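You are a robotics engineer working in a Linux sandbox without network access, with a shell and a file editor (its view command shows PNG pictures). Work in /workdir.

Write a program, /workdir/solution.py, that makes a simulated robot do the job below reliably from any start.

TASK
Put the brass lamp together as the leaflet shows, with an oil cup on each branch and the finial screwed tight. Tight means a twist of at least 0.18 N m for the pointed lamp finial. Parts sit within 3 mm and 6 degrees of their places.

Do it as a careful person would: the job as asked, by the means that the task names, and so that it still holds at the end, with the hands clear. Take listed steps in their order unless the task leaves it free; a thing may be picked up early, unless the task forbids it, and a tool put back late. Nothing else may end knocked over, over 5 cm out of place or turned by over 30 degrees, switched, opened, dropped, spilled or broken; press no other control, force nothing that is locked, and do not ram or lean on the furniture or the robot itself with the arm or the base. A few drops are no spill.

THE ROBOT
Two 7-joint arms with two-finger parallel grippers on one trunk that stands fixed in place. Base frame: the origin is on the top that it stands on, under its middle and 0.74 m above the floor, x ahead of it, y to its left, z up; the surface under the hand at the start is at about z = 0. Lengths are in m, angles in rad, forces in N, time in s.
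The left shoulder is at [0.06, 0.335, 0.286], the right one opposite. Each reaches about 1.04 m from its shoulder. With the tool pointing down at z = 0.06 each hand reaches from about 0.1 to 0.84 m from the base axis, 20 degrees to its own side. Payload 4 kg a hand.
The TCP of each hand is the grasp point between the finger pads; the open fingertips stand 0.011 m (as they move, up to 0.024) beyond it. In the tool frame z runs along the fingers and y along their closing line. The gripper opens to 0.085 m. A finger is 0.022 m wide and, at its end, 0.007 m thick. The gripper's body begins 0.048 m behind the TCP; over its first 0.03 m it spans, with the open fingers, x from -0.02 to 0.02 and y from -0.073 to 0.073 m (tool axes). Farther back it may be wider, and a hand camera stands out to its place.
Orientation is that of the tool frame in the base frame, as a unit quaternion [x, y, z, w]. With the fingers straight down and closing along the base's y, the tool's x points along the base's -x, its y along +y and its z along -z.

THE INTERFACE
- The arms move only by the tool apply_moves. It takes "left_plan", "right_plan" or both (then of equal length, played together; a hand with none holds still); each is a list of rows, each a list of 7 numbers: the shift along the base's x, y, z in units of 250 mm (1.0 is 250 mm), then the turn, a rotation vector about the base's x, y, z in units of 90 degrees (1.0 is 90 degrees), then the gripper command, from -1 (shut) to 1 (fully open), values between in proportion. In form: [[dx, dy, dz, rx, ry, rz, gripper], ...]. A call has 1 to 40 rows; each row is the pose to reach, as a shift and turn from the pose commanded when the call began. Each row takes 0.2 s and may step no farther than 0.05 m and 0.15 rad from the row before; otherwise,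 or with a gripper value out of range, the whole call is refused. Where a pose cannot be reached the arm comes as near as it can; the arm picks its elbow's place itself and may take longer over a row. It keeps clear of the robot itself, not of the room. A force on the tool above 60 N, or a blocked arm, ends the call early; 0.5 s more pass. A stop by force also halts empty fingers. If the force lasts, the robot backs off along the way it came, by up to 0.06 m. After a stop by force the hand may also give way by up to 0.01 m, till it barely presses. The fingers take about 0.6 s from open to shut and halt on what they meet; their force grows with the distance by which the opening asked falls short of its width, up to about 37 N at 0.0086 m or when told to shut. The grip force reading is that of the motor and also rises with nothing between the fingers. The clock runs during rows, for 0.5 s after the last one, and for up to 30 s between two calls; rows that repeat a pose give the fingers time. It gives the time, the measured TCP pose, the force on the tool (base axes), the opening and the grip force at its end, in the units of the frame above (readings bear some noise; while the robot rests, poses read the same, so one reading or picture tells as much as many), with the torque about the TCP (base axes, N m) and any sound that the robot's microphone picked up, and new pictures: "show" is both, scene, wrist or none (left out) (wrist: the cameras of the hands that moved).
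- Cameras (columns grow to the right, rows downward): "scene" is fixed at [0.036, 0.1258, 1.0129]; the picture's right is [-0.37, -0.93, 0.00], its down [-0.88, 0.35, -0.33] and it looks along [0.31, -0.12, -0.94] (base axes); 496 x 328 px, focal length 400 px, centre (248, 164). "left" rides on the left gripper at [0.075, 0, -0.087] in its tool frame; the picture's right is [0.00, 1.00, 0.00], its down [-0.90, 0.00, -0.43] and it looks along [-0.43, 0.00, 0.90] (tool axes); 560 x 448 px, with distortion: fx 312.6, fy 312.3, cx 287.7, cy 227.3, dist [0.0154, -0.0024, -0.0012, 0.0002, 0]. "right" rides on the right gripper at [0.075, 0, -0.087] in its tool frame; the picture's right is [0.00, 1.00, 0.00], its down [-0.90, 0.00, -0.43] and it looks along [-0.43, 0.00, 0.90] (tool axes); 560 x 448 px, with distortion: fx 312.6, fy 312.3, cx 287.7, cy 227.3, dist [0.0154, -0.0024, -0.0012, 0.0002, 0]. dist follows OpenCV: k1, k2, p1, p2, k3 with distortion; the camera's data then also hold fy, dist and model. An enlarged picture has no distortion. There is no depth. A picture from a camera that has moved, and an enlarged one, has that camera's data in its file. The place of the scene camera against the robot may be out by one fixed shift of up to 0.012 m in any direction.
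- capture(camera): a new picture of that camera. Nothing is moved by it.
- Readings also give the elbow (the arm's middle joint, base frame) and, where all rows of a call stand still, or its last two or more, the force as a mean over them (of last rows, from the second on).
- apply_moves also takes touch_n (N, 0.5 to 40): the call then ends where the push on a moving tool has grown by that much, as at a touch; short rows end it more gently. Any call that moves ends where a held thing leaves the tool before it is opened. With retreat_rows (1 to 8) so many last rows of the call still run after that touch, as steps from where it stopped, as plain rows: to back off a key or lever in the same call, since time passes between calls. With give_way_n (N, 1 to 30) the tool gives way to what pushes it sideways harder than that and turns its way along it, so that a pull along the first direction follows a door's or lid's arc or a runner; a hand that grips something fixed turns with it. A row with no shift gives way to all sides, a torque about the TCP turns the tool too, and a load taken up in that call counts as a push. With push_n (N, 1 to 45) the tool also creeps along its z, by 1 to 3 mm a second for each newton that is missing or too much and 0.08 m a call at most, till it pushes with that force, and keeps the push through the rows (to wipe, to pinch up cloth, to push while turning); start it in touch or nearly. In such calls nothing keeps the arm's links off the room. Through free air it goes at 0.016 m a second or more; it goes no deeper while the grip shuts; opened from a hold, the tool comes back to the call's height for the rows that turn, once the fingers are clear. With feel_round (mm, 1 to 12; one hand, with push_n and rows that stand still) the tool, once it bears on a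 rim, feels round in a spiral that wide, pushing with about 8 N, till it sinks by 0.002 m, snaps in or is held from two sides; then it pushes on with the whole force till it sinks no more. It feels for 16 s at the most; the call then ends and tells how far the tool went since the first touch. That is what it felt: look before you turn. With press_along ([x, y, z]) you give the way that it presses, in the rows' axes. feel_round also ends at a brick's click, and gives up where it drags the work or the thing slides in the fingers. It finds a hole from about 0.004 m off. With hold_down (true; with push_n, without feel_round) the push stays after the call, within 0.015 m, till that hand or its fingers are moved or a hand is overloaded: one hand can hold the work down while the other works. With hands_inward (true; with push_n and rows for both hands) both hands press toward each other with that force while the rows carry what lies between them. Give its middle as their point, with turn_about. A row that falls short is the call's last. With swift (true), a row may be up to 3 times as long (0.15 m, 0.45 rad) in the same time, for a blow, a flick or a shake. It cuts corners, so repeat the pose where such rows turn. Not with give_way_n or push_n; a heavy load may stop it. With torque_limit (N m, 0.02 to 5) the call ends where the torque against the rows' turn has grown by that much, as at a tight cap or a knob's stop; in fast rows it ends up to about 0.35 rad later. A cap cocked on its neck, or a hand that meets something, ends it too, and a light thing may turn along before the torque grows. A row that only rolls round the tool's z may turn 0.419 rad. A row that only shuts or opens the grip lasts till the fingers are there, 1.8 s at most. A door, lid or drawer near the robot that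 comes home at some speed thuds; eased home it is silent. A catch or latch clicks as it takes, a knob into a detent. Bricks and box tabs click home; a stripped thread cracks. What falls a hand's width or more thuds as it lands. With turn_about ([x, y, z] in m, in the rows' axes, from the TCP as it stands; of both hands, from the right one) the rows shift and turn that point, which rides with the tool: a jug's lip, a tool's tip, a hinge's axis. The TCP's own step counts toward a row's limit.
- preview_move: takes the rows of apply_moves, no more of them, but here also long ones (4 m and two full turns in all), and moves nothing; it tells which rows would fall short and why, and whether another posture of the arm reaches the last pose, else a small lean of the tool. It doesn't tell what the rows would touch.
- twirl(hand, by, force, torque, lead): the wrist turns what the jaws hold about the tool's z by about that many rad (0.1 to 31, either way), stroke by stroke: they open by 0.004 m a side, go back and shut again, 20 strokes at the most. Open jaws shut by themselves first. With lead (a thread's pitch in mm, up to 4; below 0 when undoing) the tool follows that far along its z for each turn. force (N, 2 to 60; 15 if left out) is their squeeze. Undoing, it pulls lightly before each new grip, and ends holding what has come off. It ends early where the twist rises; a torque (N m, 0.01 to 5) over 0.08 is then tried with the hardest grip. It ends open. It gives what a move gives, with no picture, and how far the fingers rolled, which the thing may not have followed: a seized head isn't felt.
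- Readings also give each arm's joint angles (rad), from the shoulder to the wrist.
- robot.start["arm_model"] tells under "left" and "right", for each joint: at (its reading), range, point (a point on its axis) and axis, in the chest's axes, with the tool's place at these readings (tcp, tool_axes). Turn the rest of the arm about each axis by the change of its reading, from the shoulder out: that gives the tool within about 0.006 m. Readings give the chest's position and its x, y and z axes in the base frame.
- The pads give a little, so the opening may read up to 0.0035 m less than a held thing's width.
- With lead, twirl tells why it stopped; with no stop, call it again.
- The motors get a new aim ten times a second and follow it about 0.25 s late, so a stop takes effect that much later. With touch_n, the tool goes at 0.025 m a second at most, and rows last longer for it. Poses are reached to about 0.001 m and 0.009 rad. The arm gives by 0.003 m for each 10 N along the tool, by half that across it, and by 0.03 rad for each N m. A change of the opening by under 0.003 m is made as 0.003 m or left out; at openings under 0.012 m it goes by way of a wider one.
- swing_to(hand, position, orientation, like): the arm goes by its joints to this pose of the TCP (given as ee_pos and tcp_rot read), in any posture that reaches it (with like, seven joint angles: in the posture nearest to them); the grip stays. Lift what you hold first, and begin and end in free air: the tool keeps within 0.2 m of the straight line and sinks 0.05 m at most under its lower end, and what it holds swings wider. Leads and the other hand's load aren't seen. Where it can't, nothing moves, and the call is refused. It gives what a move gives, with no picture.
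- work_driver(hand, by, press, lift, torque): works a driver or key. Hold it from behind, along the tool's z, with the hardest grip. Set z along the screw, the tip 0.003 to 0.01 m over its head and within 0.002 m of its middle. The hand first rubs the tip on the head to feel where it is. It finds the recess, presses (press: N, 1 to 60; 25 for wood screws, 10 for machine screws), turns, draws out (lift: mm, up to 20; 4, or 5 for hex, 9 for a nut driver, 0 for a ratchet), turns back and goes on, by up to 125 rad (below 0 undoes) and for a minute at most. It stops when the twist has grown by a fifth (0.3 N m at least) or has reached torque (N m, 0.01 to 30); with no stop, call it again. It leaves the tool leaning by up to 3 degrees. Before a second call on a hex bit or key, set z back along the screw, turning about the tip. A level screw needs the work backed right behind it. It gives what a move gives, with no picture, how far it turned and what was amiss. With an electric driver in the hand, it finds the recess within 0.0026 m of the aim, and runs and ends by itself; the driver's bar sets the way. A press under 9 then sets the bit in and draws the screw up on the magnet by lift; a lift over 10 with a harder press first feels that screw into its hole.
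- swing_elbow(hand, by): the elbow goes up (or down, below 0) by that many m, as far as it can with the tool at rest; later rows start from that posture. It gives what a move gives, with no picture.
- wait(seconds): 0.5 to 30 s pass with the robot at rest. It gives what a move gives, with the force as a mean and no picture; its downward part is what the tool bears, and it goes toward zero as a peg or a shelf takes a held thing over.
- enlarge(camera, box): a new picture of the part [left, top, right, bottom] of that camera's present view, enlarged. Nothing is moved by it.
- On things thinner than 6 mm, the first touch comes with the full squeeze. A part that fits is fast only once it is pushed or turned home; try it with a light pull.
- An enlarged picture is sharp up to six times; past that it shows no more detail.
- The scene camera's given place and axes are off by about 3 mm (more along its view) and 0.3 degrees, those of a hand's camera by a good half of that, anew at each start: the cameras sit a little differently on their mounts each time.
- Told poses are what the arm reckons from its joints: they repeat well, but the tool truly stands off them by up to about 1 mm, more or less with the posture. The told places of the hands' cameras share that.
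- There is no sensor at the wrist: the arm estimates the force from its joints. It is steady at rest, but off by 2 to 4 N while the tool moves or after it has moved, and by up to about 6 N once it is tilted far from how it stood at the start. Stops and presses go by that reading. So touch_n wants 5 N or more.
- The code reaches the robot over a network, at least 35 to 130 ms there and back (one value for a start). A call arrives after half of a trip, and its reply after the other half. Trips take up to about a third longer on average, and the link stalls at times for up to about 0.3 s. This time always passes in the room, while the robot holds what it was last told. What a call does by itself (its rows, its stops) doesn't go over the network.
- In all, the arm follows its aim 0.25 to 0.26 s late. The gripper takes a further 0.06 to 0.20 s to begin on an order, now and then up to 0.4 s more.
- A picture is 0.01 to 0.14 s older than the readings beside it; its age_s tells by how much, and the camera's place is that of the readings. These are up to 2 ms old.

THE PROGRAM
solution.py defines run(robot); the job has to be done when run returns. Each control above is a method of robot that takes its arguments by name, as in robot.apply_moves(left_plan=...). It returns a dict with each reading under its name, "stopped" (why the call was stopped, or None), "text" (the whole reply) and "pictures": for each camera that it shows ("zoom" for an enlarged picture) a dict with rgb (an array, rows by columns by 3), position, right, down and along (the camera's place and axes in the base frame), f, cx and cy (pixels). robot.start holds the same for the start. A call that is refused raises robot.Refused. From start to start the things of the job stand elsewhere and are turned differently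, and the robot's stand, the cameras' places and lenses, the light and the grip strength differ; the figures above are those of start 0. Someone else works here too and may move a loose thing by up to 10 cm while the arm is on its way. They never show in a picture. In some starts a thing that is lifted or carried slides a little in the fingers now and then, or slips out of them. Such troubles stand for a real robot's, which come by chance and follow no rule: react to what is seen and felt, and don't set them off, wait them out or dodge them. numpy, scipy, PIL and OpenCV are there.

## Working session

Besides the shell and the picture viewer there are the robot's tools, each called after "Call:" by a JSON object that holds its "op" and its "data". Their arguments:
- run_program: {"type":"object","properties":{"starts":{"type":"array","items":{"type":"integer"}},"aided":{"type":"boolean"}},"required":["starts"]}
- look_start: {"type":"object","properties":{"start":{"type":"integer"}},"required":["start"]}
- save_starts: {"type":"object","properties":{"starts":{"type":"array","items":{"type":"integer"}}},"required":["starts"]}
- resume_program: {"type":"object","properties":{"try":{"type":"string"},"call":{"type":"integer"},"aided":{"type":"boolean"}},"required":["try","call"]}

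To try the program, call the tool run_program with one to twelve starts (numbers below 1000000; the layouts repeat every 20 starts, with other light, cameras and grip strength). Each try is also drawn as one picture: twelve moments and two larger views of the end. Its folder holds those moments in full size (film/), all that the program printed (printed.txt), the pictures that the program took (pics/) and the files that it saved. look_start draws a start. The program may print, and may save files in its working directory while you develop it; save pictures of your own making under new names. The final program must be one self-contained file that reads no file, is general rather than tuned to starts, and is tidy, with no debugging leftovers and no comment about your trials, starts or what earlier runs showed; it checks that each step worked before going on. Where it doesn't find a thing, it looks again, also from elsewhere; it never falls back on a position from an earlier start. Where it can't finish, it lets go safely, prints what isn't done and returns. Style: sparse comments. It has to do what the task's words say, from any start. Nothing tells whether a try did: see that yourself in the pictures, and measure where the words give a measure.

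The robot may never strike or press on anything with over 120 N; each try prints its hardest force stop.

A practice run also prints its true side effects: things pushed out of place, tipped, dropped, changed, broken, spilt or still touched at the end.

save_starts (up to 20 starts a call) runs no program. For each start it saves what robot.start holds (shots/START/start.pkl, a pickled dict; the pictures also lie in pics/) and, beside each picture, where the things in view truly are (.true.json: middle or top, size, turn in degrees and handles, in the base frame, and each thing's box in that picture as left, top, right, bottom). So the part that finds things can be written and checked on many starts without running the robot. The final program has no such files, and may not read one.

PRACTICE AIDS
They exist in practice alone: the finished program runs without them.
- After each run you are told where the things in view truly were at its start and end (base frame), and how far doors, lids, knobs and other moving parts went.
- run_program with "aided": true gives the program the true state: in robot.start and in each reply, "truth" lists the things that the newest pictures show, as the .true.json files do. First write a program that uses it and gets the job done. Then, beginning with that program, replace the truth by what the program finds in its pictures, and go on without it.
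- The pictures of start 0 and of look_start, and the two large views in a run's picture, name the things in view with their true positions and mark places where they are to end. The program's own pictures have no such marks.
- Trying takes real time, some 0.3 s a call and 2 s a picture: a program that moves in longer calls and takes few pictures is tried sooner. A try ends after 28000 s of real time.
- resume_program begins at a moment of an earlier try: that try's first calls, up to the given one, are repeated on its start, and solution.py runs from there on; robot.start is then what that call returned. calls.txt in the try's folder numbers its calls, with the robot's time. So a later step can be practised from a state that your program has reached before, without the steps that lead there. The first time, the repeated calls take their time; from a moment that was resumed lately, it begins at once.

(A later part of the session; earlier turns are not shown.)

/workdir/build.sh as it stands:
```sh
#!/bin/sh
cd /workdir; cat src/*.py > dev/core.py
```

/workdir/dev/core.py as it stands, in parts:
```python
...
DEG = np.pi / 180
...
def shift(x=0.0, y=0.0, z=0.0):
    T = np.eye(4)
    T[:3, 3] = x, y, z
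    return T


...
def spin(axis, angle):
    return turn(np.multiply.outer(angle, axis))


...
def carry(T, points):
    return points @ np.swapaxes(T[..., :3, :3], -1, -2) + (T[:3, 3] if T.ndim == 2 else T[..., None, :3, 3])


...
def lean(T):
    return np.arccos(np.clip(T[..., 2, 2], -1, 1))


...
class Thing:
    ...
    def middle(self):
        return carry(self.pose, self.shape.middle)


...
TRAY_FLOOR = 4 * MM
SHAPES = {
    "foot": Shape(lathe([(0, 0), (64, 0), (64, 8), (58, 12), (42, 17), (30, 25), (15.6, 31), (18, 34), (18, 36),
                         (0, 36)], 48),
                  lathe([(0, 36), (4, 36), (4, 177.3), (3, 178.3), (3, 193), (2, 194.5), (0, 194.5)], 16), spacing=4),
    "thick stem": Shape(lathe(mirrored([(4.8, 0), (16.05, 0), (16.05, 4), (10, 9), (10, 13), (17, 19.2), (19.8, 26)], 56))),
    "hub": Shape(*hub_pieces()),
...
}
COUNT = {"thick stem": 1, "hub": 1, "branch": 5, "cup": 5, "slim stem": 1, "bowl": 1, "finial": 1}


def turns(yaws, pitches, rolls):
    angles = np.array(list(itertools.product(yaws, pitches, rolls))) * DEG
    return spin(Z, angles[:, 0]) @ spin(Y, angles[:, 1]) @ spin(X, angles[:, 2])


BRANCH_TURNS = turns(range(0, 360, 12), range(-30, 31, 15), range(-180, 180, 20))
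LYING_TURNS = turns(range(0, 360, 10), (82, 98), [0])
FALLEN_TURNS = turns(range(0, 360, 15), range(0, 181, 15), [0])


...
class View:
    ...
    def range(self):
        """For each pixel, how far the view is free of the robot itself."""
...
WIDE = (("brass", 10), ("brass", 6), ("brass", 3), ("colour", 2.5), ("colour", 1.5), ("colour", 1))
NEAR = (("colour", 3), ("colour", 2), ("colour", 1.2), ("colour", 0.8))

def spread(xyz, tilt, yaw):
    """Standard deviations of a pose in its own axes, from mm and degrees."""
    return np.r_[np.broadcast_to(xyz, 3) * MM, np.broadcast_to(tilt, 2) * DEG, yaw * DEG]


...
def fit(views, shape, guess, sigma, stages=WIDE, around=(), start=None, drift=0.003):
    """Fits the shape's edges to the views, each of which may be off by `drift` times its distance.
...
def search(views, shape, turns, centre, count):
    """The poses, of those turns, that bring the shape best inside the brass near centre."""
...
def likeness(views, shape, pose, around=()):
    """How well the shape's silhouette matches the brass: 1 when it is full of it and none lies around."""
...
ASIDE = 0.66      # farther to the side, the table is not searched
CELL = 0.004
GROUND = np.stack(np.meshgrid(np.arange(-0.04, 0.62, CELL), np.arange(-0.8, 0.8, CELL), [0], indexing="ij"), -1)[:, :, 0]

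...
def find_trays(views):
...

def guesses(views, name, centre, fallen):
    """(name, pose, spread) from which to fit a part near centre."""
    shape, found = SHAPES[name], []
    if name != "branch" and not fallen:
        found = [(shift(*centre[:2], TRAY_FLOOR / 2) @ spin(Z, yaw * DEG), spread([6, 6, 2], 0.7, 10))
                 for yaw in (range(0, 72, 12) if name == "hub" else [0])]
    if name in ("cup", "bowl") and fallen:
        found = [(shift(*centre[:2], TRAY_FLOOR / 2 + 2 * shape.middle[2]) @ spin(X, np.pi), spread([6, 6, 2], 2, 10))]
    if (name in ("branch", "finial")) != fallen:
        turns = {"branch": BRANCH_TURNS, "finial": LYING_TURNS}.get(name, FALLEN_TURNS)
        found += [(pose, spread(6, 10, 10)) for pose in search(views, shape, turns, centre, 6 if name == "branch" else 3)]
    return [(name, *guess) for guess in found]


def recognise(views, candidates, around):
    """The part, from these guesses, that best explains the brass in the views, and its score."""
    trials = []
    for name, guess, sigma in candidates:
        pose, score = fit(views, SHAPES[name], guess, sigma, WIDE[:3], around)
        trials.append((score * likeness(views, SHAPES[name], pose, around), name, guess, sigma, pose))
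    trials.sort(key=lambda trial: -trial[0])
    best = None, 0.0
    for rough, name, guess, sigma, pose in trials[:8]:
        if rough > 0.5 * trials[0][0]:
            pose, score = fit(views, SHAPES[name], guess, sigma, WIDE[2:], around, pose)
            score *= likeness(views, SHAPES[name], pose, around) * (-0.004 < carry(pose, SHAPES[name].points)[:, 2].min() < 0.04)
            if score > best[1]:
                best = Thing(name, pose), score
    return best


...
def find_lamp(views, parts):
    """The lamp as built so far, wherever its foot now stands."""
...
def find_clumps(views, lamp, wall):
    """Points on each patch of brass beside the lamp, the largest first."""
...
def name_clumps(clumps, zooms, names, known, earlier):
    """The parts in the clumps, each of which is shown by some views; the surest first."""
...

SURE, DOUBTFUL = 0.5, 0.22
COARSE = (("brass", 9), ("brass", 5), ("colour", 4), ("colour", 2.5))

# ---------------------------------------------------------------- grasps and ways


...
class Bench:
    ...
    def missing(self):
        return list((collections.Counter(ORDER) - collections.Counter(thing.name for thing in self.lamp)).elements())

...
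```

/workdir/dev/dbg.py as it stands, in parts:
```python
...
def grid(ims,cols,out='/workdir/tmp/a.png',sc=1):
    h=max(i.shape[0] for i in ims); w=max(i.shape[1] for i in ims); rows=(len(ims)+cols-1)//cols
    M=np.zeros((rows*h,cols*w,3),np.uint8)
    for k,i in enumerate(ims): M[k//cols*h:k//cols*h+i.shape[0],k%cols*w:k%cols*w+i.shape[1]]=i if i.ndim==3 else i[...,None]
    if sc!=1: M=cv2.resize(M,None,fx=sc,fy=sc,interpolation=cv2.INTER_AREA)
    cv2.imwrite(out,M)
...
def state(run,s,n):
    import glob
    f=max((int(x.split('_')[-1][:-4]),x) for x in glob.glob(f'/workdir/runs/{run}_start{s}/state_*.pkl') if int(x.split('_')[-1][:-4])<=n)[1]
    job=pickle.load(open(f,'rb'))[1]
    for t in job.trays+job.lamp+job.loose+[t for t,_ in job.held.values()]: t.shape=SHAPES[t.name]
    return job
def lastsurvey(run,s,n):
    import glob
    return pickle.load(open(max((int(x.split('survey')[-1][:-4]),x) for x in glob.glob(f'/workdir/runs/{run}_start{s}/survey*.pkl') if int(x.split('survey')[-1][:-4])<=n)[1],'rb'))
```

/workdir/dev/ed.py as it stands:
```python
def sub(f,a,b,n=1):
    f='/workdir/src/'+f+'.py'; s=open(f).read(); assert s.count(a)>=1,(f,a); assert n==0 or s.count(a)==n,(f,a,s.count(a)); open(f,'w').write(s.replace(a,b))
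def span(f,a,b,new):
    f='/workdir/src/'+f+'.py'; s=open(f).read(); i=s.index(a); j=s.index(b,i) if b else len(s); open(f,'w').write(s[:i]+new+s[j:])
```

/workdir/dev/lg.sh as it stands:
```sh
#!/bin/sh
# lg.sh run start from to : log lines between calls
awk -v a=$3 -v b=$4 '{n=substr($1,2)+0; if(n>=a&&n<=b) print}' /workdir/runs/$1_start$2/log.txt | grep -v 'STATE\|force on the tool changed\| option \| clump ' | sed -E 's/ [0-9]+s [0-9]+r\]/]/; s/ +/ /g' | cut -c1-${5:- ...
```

```bash
cd /workdir && cat > tmp/sv.py <<'E'
import sys,time; sys.path.insert(0,'/workdir/dev')
import core
from dbg import *
run,s,n=sys.argv[1],int(sys.argv[2]),int(sys.argv[3])
job=state(run,s,n-1); after=state(run,s,n+60)
views,clumps,zooms=lastsurvey(run,s,n)
core.log=lambda *a: print(*a) if a[0]=='clump' else None
t=time.time()
lamp=find_lamp(views,job.lamp or [Thing('foot',np.eye(4))]); trays=find_trays(views)
wall=after.wall
c2=find_clumps(views,lamp,wall)
print([len(c) for c in clumps],[len(c) for c in c2])
z2=[zooms[np.argmin([np.linalg.norm(c.mean(0)-d.mean(0)) for d in clumps])] for c in c2]
job.lamp=lamp
found=name_clumps(c2,z2,list(collections.Counter(job.missing())),trays+lamp,job.loose)
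print(time.time()-t,job.missing()); print([(f.name,f.middle().round(3).tolist(),round(lean(f.pose)/DEG)) for f in found])
E
(python tmp/sv.py 022 14 593 > tmp/o1.txt 2>&1 & python tmp/sv.py 022 13 791 > tmp/o2.txt 2>&1; wait); cat tmp/o1.txt tmp/o2.txt | cut -c1-400; python -c "import pyflakes" ; python -c "import pycodestyle"; python --version
```

```text
[195, 121, 100, 93, 92, 86, 83, 77, 46, 41, 14] [195, 121, 109, 100, 93, 92, 86, 83, 75, 41, 24]
clump 195 [ 0.248 -0.312  0.025] bowl 0.8468651271374804
clump 121 [ 0.134 -0.265  0.025] cup 0.7568261420598313
clump 109 [0.327 0.147 0.017] branch 0.5283298065371366
clump 100 [ 0.346 -0.227  0.019] branch 0.6061907156116502
clump 93 [ 0.423 -0.17   0.03 ] cup 0.8706406856865216
clump 92 [ 0.333 -0.333  0.027] cup 0.909895421439184
clump 86 [ 0.418 -0.302  0.029] cup 0.8844297528506739
clump 83 [ 0.296 -0.126  0.03 ] cup 0.8987672556848566
clump 75 [ 0.423 -0.047  0.021] finial 0.6062351344638365
clump 41 [ 0.244 -0.138  0.034] slim stem 0.7305228011478359
clump 24 [0.231 0.692 0.052] None 0.0
15.339238405227661 ['branch', 'branch', 'cup', 'cup', 'cup', 'cup', 'cup', 'slim stem', 'bowl', 'finial']
[('cup', [0.333, -0.332, 0.018], 0), ('cup', [0.295, -0.126, 0.018], 0), ('cup', [0.418, -0.301, 0.018], 0), ('cup', [0.422, -0.17, 0.018], 0), ('bowl', [0.248, -0.311, 0.014], 0), ('cup', [0.135, -0.264, 0.015], 0), ('slim stem', [0.244, -0.138, 0.028], 0), ('finial', [0.421, -0.051, 0.018], 81), ('branch', [0.342, -0.222, 0.015], 90), ('branch', [0.331, 0.147, 0.011], 83)]
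[224, 76, 73, 50, 48, 37, 28, 13, 12] [224, 74, 73, 37, 37, 13]
clump 224 [ 0.199 -0.563  0.026] bowl 0.7941521055872935
clump 74 [ 0.196 -0.304  0.021] finial 0.5676813495263897
clump 73 [ 0.317 -0.504  0.024] cup 0.21845361056048018
clump 37 [ 0.231 -0.431  0.035] slim stem 0.6787057421720112
clump 37 [ 0.464 -0.421  0.033] slim stem 0.1279136954899834
clump 13 [ 0.461 -0.217  0.027] bowl 0.1074526730493212
22.445961475372314 ['cup', 'slim stem', 'bowl', 'finial']
[('bowl', [0.198, -0.562, 0.013], 0), ('slim stem', [0.232, -0.43, 0.028], 0), ('finial', [0.191, -0.304, 0.019], 80)]
Python 3.13.15Traceback (most recent call last):
  File "<string>", line 1, in <module>
    import pyflakes
ModuleNotFoundError: No module named 'pyflakes'
Traceback (most recent call last):
  File "<string>", line 1, in <module>
    import pycodestyle
ModuleNotFoundError: No module named 'pycodestyle'
```

```bash
cd /workdir && awk '{n=substr($1,2)+0; if(n>=700&&n<=830) print}' runs/022_start13/log.txt | grep -E 'clump|SETBACK|pick|placed' | cut -c1-170; cat > tmp/sv2.py <<'E'
import sys,time; sys.path.insert(0,'/workdir/dev')
from dbg import *
views,clumps,zooms=lastsurvey('022',13,791)
job=state('022',13,790); print([(t.name,t.middle()) for t in job.loose])
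ims=[]
for k in (2,3,4):
    print(clumps[k].mean(0),len(zooms[k]))
    ims+=[v.rgb[:,:,::-1] for v in zooms[k]]+[np.zeros((448,560,3),np.uint8)]*(3-len(zooms[k]))
grid(ims,3,sc=0.5)
E
python tmp/sv2.py
```

```text
[791 953s 942r] clump 224 [ 0.199 -0.563  0.026] bowl 0.7894
[791 953s 942r] clump 76 [ 0.196 -0.304  0.022] finial 0.5685
[791 953s 945r] clump 73 [ 0.317 -0.504  0.024] cup 0.2185
[791 953s 946r] clump 50 [0.211 0.784 0.036] cup 0.124
[791 953s 948r] clump 48 [0.151 0.788 0.046] cup 0.04003
[791 953s 949r] clump 37 [ 0.231 -0.431  0.035] slim stem 0.6762
[791 953s 951r] clump 28 [ 0.464 -0.421  0.031] slim stem 0.1268
[791 953s 952r] clump 13 [0.1   0.78  0.013] cup 0.03155
[791 953s 954r] clump 12 [ 0.461 -0.216  0.027] bowl 0.1054
[791 953s 954r] SETBACK no cup is to be seen advance:1803 < advance:71 < assemble:1816
[('slim stem', array([ 0.232, -0.43 ,  0.028])), ('bowl', array([ 0.198, -0.562,  0.013])), ('finial', array([ 0.19 , -0.307,  0.02 ])), ('cup', array([ 0.309, -0.512,  0.021]))]
[ 0.317 -0.504  0.024] 3
[0.211 0.784 0.036] 2
[0.151 0.788 0.046] 2
```

View /workdir/tmp/a.png

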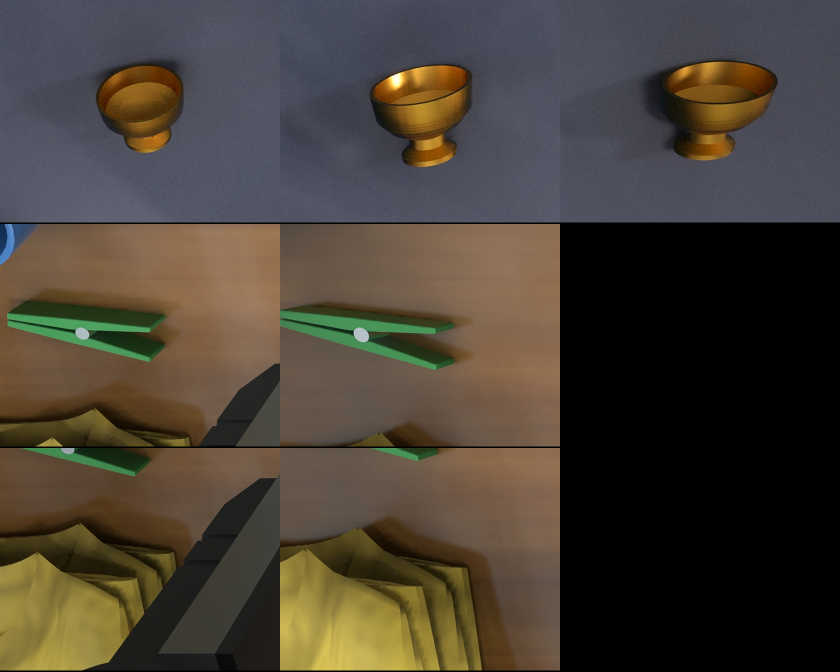

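```bash
cd /workdir && sh dev/lg.sh 022 13 690 900 | grep -vE 'locate|lamp' | head -40
```

```text
[791] SETBACK no cup is to be seen advance:1803 < advance:71 < assemble:1816
[887] pick cup right 1.257 0.055 (0.041 0 True) False 36.86 [ 0.313 -0.503 0.022] 66.58 [-0. 0.73 0.3 1.6 0.03 1.44 -2.6 ]
[898] refit cup 0.8394 0.887 [ 0.36 -0.43 -0.32 -0.08 0.23 -2.04]
[900] in [ 0.191 -0.383 -0.464 0.029 -0.118 0.174] [-1. 0.9 0.3]
```

```bash
cd /workdir && cat > tmp/sv3.py <<'E'
import sys,time; sys.path.insert(0,'/workdir/dev')
from dbg import *
views,clumps,zooms=lastsurvey('022',13,791)
job=state('022',13,790); V=zooms[2]; c=clumps[2].mean(0); sh=SHAPES['cup']
for p in search(V,sh,FALLEN_TURNS,c,12):
    q,s=fit(V,sh,p,spread(6,10,10),WIDE[:3],job.trays); l=likeness(V,sh,q,job.trays)
    q2,s2=fit(V,sh,p,spread(6,10,10),WIDE[2:],job.trays,q)
    print(p[:3,2].round(2),q[:3,2].round(2),round(s,2),round(l,2),q2[:3,2].round(2),round(s2,2),round(likeness(V,sh,q2,job.trays),2),carry(q2,sh.points)[:,2].min().round(4))
E
python tmp/sv3.py
```

```text
[1. 0. 0.] [ 0.97  0.08 -0.22] 0.41 0.67 [ 0.96  0.16 -0.22] 0.33 0.67 0.0027
[-0.48  0.84 -0.26] [-0.59  0.73 -0.35] 0.33 0.68 [-0.65  0.67 -0.35] 0.18 0.67 -0.0004
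[-0.48 -0.84  0.26] [-0.42 -0.91 -0.06] 0.36 0.68 [-0.41 -0.91 -0.06] 0.18 0.69 -0.0021
[-0.48  0.84  0.26] [-0.55  0.83 -0.05] 0.28 0.6 [-0.63  0.76 -0.14] 0.15 0.64 -0.0029
[-0.48 -0.84 -0.26] [-0.34 -0.9  -0.25] 0.4 0.74 [-0.32 -0.91 -0.28] 0.2 0.73 -0.0031
[-0.   -0.97  0.26] [-0.31 -0.94 -0.13] 0.35 0.69 [-0.3  -0.92 -0.24] 0.2 0.72 -0.0037
[-0.5   0.5  -0.71] [-0.54  0.58 -0.61] 0.34 0.72 [-0.56  0.52 -0.64] 0.19 0.72 -0.0028
[-0.84  0.48 -0.26] [-0.69  0.67 -0.28] 0.37 0.68 [-0.73  0.63 -0.28] 0.2 0.67 0.0001
[0.84 0.22 0.5 ] [0.91 0.19 0.37] 0.55 0.84 [0.9  0.18 0.4 ] 0.82 0.87 0.0052
[-0.18  0.68 -0.71] [-0.28  0.59 -0.75] 0.3 0.66 [-0.24  0.57 -0.79] 0.16 0.62 -0.0031
[-0.35 -0.61  0.71] [-0.18 -0.77  0.62] 0.26 0.66 [-0.21 -0.77  0.6 ] 0.17 0.66 -0.0032
[ 0.87  0.   -0.5 ] [ 0.97  0.03 -0.24] 0.39 0.67 [ 0.96  0.15 -0.23] 0.32 0.66 0.0036
```

```bash
cd /workdir && cat dev/ed.py && cat > tmp/e1.py <<'E'
import sys; sys.path.insert(0,'/workdir/dev')
from ed import *
sub('b_parts','''COUNT = {"thick stem": 1, "hub": 1, "branch": 5, "cup": 5, "slim stem": 1, "bowl": 1, "finial": 1}


def turns(yaws, pitches, rolls):
    angles = np.array(list(itertools.product(yaws, pitches, rolls))) * DEG
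    return spin(Z, angles[:, 0]) @ spin(Y, angles[:, 1]) @ spin(X, angles[:, 2])


BRANCH_TURNS = turns(range(0, 360, 12), range(-30, 31, 15), range(-180, 180, 20))
LYING_TURNS = turns(range(0, 360, 10), (82, 98), [0])
FALLEN_TURNS = turns(range(0, 360, 15), range(0, 181, 15), [0])
''','''LYING = {"thick stem": 82, "hub": 90, "cup": 66, "slim stem": 90, "bowl": 53, "finial": 82}   # tilt on its side

''')
span('e_scene','def guesses(','def recognise(','''def turns(yaws, pitches, rolls=(0,)):
    angles = np.array(list(itertools.product(yaws, pitches, rolls))) * DEG
    return spin(Z, angles[:, 0]) @ spin(Y, angles[:, 1]) @ spin(X, angles[:, 2])


def guesses(views, name, centre, fallen):
    """(name, pose, spread) from which to fit a part near centre: as it is usually found, or else fallen."""
    shape, found, sought = SHAPES[name], [], []
    if name == "branch":
        pitches = (-60, -45, 45, 60) if fallen else range(-30, 31, 15)
        sought = [(turns(range(0, 360, 12), pitches, range(-180, 180, 20)), 6)]
    elif fallen:
        found = [(shift(*centre[:2], TRAY_FLOOR / 2 + 2 * shape.middle[2]) @ spin(X, np.pi), spread([6, 6, 2], 2, 10))]
        sought = [(turns(range(0, 360, 15), range(0, 181, 15)), 3)]
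    else:
        found = [(shift(*centre[:2], TRAY_FLOOR / 2) @ spin(Z, yaw * DEG), spread([6, 6, 2], 0.7, 10))
                 for yaw in (range(0, 72, 12) if name == "hub" else [0])]
    if name != "branch" and fallen != (name == "finial"):
        sought.append((turns(range(0, 360, 10), [LYING[name]]), 4))
    found += [(pose, spread(6, 10, 10)) for table, count in sought for pose in search(views, shape, table, centre, count)]
    return [(name, *guess) for guess in found]


''')
sub('e_scene','''

SURE, DOUBTFUL = 0.5, 0.22
COARSE = (("brass", 9), ("brass", 5), ("colour", 4), ("colour", 2.5))
''','\n')
sub('e_scene','''CELL = 0.004
''','''SURE, DOUBTFUL = 0.5, 0.22   # scores with which a part is recognised
CELL = 0.004
''')
sub('c_vision','''NEAR = (''','''COARSE = (("brass", 9), ("brass", 5), ("colour", 4), ("colour", 2.5))
NEAR = (''')
E
python tmp/e1.py && ./build.sh && grep -n "COUNT\|_TURNS" dev/core.py; (python tmp/sv.py 022 14 593 > tmp/o1.txt 2>&1 & python tmp/sv.py 022 13 791 > tmp/o2.txt 2>&1; wait); cat tmp/o1.txt tmp/o2.txt | grep -v '^\[' | cut -c1-200
```

```text
def sub(f,a,b,n=1):
    f='/workdir/src/'+f+'.py'; s=open(f).read(); assert s.count(a)>=1,(f,a); assert n==0 or s.count(a)==n,(f,a,s.count(a)); open(f,'w').write(s.replace(a,b))
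def span(f,a,b,new):
    f='/workdir/src/'+f+'.py'; s=open(f).read(); i=s.index(a); j=s.index(b,i) if b else len(s); open(f,'w').write(s[:i]+new+s[j:])
clump 195 [ 0.248 -0.312  0.025] bowl 0.8468651271374804
clump 121 [ 0.134 -0.265  0.025] cup 0.7568261420598313
clump 109 [0.327 0.147 0.017] branch 0.5283298065371366
clump 100 [ 0.346 -0.227  0.019] branch 0.6061907156116502
clump 93 [ 0.423 -0.17   0.03 ] cup 0.8706406856865216
clump 92 [ 0.333 -0.333  0.027] cup 0.909895421439184
clump 86 [ 0.418 -0.302  0.029] cup 0.8844297528506739
clump 83 [ 0.296 -0.126  0.03 ] cup 0.8987672556848566
clump 75 [ 0.423 -0.047  0.021] finial 0.6062351344638365
clump 41 [ 0.244 -0.138  0.034] slim stem 0.7305228011478359
clump 24 [0.231 0.692 0.052] None 0.0
14.91613507270813 ['branch', 'branch', 'cup', 'cup', 'cup', 'cup', 'cup', 'slim stem', 'bowl', 'finial']
clump 224 [ 0.199 -0.563  0.026] bowl 0.7941521055872935
clump 74 [ 0.196 -0.304  0.021] finial 0.5676813495263897
clump 73 [ 0.317 -0.504  0.024] cup 0.7015166132201738
clump 37 [ 0.231 -0.431  0.035] slim stem 0.6787057421720112
clump 37 [ 0.464 -0.421  0.033] slim stem 0.1279136954899834
clump 13 [ 0.461 -0.217  0.027] cup 0.13638898860676257
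23.80817413330078 ['cup', 'slim stem', 'bowl', 'finial']
```

```bash
cd /workdir && cat > dev/final.py <<'E'
"""src/*.py without the dev hooks -> given file"""
import ast,glob,re,sys
text='\n\n\n'.join(open(f).read().strip('\n') for f in sorted(glob.glob('/workdir/src/*.py')))+'\n'
lines=text.split('\n'); H=('log','trace','dump'); kill=set()
for n in ast.walk(ast.parse(text)):
    if (isinstance(n,ast.Expr) and isinstance(n.value,ast.Call) and getattr(n.value.func,'id','') in H) or (isinstance(n,ast.FunctionDef) and n.name in H):
        kill|=set(range(n.lineno-1,n.end_lineno))
text=re.sub(r'\n{4,}','\n\n\n','\n'.join(l for i,l in enumerate(lines) if i not in kill))
tree=ast.parse(text); open(sys.argv[1],'w').write(text)
for i,l in enumerate(text.split('\n')):
    if len(l)>120: print('LONG',i+1,len(l))
used={n.id for n in ast.walk(tree) if isinstance(n,ast.Name) and isinstance(n.ctx,ast.Load)}|{n.attr for n in ast.walk(tree) if isinstance(n,ast.Attribute)}
for n in ast.walk(tree):
    if isinstance(n,(ast.FunctionDef,ast.ClassDef)):
        if n.name not in used and not n.name.startswith('__') and n.name!='run': print('unused def',n.name)
    if isinstance(n,ast.FunctionDef):
        ld={m.id for m in ast.walk(n) if isinstance(m,ast.Name) and isinstance(m.ctx,ast.Load)}
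        for m in ast.walk(n):
            if isinstance(m,ast.Name) and isinstance(m.ctx,ast.Store) and m.id not in ld and m.id!='_': print('unused var',n.name,m.id,m.lineno)
            if isinstance(m,ast.arg) and m.arg not in ld and m.arg not in('self',): print('unused arg',n.name,m.arg,m.lineno)
for n in tree.body:
    if isinstance(n,ast.Assign):
        for m in ast.walk(n):
            if isinstance(m,ast.Name) and isinstance(m.ctx,ast.Store) and m.id not in used: print('unused const',m.id)
print(text.count('\n'),'lines')
E
python dev/final.py tmp/final.py | tr '\n' ';'; awk 'length>120{print FILENAME":"FNR": "$0}' src/*.py | grep -v ' log(' | sed 's/src\///'
```

```text
LONG 201 121;LONG 234 124;LONG 245 125;LONG 315 121;LONG 374 122;LONG 433 125;LONG 502 121;LONG 613 130;LONG 734 125;LONG 756 126;LONG 770 121;LONG 801 129;LONG 848 122;LONG 863 129;LONG 872 126;LONG 992 124;LONG 996 126;LONG 1004 125;LONG 1060 122;LONG 1208 123;LONG 1218 134;LONG 1374 121;LONG 1394 121;LONG 1403 129;LONG 1428 122;LONG 1451 124;LONG 1453 122;LONG 1473 131;LONG 1494 121;LONG 1498 123;LONG 1502 123;LONG 1506 124;LONG 1512 126;LONG 1513 125;LONG 1528 122;LONG 1529 133;LONG 1531 128;LONG 1534 137;LONG 1544 125;LONG 1551 123;LONG 1572 125;LONG 1686 125;LONG 1741 128;LONG 1756 125;LONG 1780 145;unused def ray;unused arg plan_picking i 1461;1870 lines;a_geom.py:206:     return Shape(*((carry(inverse(frame) @ pose, shape.points) / MM, shape.faces) for shape, pose in things), spacing=20)
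b_parts.py:33:     "thick stem": Shape(lathe(mirrored([(4.8, 0), (16.05, 0), (16.05, 4), (10, 9), (10, 13), (17, 19.2), (19.8, 26)], 56))),
b_parts.py:44:     "slim stem": Shape(lathe(mirrored([(4.8, 0), (12.07, 0), (12.07, 4), (9, 7), (9, 19), (12.2, 22.5), (12.4, 24.9)], 50))),
c_vision.py:60:             self.cache["range"] = free, np.where(ndimage.binary_dilation(self.cover(self.hiding), iterations=4), 0, free)
c_vision.py:119:         gx, gy = (cv2.remap(g, grid, None, cv2.INTER_LINEAR, borderMode=cv2.BORDER_REPLICATE).reshape(*grid.shape[:2], -1)
c_vision.py:178:         found = [(measure(view, shape, moved(pose, shifts[k]), kind, reach * MM, around), k) for k, view in enumerate(views)]
d_arm.py:11: POSTS = np.array([[x, y, z] for x, y, top in [(0, 0, 1), *SHOULDER.values()] for z in np.arange(0.02, top + 0.03, 0.03)])
d_arm.py:122:     solid = np.r_[solid[:2] + np.array([0, 0, 0, 0, 0, -2.5]) * MM, solid[:2] + np.array([2.5, -2.5, 0, 0, 0, 0]) * MM, solid[2:]]
d_arm.py:244:         balls = np.vstack([POSTS, arm_balls(hand, self.joints(hand))[:-4], arm_balls(OTHER[hand], self.joints(OTHER[hand]))])
d_arm.py:266:         pose, score = max((fit(views, pads, np.eye(4), spread([1.5, 1.5, 3], 0.2, 0.2), stages, start=shift(x, y, z), drift=0)
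e_scene.py:8: GROUND = np.stack(np.meshgrid(np.arange(-0.04, 0.62, CELL), np.arange(-0.8, 0.8, CELL), [0], indexing="ij"), -1)[:, :, 0]
e_scene.py:39:             x, y, _ = carry(spin(Z, -yaw), np.stack(np.meshgrid(ticks, ticks, 0, indexing="ij"), -1)[:, :, 0]).transpose(2, 0, 1)
e_scene.py:86:     found += [(pose, spread(6, 10, 10)) for table, count in sought for pose in search(views, shape, table, centre, count)]
e_scene.py:101:             score *= likeness(views, SHAPES[name], pose, around) * (-0.004 < carry(pose, SHAPES[name].points)[:, 2].min() < 0.04)
e_scene.py:110:     images = [np.where(ndimage.binary_dilation(view.cover(apart_from), iterations=2), np.nan, view.brass()) for view in views]
f_plan.py:37:         "cup": [((0, 0, 26), Y, 41, [10], 0, (-50, 50)), ((0, 0, 1), Y, 22.4, [6], 0.5), ((0, 0, 22), Y, 40.8, [4.3], 0.8)],
f_plan.py:41:         "finial": [((0, 0, 25), Y, 28.5, [9, 6], 0, (0, 0)), ((0, 0, 25), Y, 28.5, [3.5], 1.5), ((0, 0, 5), Y, 21, [7], 0.3)],
f_plan.py:49:     for yaw, tilt, point in itertools.product(range(0, 180, 15), (0, 30, -30), carry(thing.pose, thing.shape.landmarks(40))):
f_plan.py:105:     """(cost, index, grasp) for the fitting grasps that leave room for another gripper, which holds the part at `tool`."""
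g_bench.py:34:             return [(hub, spin(Z, k * 72 * DEG) @ shift(SLOT, 0, 20 * MM)) for hub in self.fitted("hub") for k in range(5)]
g_bench.py:44:         return min((carrier.pose @ offset for carrier, offset in self.seats(thing.name)), key=lambda seat: apart(seat, thing.pose)[0])
g_bench.py:205:         """Looks round the lamp: gives up branches and cups that have left their seats, and admits parts found on one."""
g_bench.py:225:             pose, score = max((self.locate(thing, views, spread(2, 2, 6)) for thing in things), key=lambda pair: pair[1])
h_job.py:5: PLAY = {"foot": spread([1.5, 1.5, 0.7], 0.1, 1), "hub": spread([1.2, 1.2, 0.7], 0.5, 3), "branch": spread([1, 1, 0.7], 0.8, 2.5)}
h_job.py:30:         options = [(carrier, offset @ turned) for carrier, offset in self.free_seats(name) for turned in symmetries(name)]
h_job.py:53:             costs = 0.4 * squeeze(np.minimum(shut, narrow), 0.3 * MM, 3 * MM) + grasp.cost + tilt_cost(tools) + self.whim(1)
h_job.py:55:                 options.append((costs[k] + (cost_of(index) if cost_of else 0), grasp._replace(tool=turns[k] @ grasp.tool),
h_job.py:75:             "relay": lambda hand, k: min((cost + placing[OTHER[hand]][j] for cost, j, _ in takers_after(name, k)), default=np.inf)}
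h_job.py:97:                           takers(thing.name, inverse(inside), robot.gap(giver), 15, 1.5 * MM)), key=lambda pair: pair[0])
h_job.py:101:         rating = 4 * spots[:, 2] + 10 * np.maximum(0.2 - np.linalg.norm((spots - self.lamp[0].middle())[:, :2], axis=1), 0)
h_job.py:105:         rating = np.repeat(rating, len(attitudes)) + path_postures(giver, poses[:, None])[1].min(1) + self.whim(len(poses))
h_job.py:109:             ratings = cost + rating + np.where(tools[:, 2, 2] < 0.1, path_postures(taker, tools[:, None])[1].min(1), np.inf)
h_job.py:115:                 give = spaces[giver].choose(np.array([[poses[i], poses[i] @ shift(z=-0.07)]]), 0, [[robot.gap(giver) + 0.01]])
h_job.py:116:                 take = give and spaces[taker].beside(give.joints[0], carry(poses[i], self.bulk(giver, 0.007, thing))).choose(
h_job.py:131:         spots = spots[(np.abs(spots[:, 0] - 0.3) < 0.14) & (np.abs(spots[:, 1] - known.mean()) < np.ptp(known) / 2 + 0.1)]
h_job.py:132:         room = cKDTree(self.space(hand, alone=True).cloud[:, :2]).query(spots[:, :2])[0] - np.ptp(points[0, :, :2], axis=0).max() / 2
h_job.py:134:         costs = squeeze(room, 0.012, 0.06) + 2 * (floors == 0) + np.abs(spots - [0.33, self.lamp[0].pose[1, 3], 0]) @ [10, 1, 0]
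h_job.py:137:         plan = space.choose(pick_paths(poses @ inverse(inside), False)[:, 1:], np.repeat(costs[best], len(yaws)) + self.whim(len(poses)),
h_job.py:147:         pose, score = max((fit(views, thing.shape, before, sigma, stages, around) for stages in (NEAR, WIDE[:3] + NEAR[1:])),
h_job.py:156:         if np.linalg.norm(carry(before, thing.shape.middle) - thing.middle()) > 0.009 or apart(before, pose)[1] > 12 * DEG:
h_job.py:177:             trials = [fit([view], thing.shape, start, spread(4, 8, 8), [("colour", r) for r in (6, 4, 2.5)], around, drift=0)
h_job.py:301:         mouth = carrier.cloud()[np.linalg.norm(carrier.cloud() - (carrier.pose @ offset)[:3, 3] - entry * Z, axis=1) < 0.055]
h_job.py:358:         plans = [self.plan_picking(hand, finial, lambda k: 0 if grasps_for("finial")[k].fits else np.inf, 10) for hand in HANDS]
h_job.py:374:             robot.go(hand, start @ shift(z=sunk) @ spin(Z, heading(inverse(start) @ robot.tool(hand))), opening=plan.opening)
h_job.py:398:         plan = (centred or thing.name != "finial") and self.plan_placing(self.space(hand), thing.name, tool, robot.gap(hand), robot.joints(hand))
```

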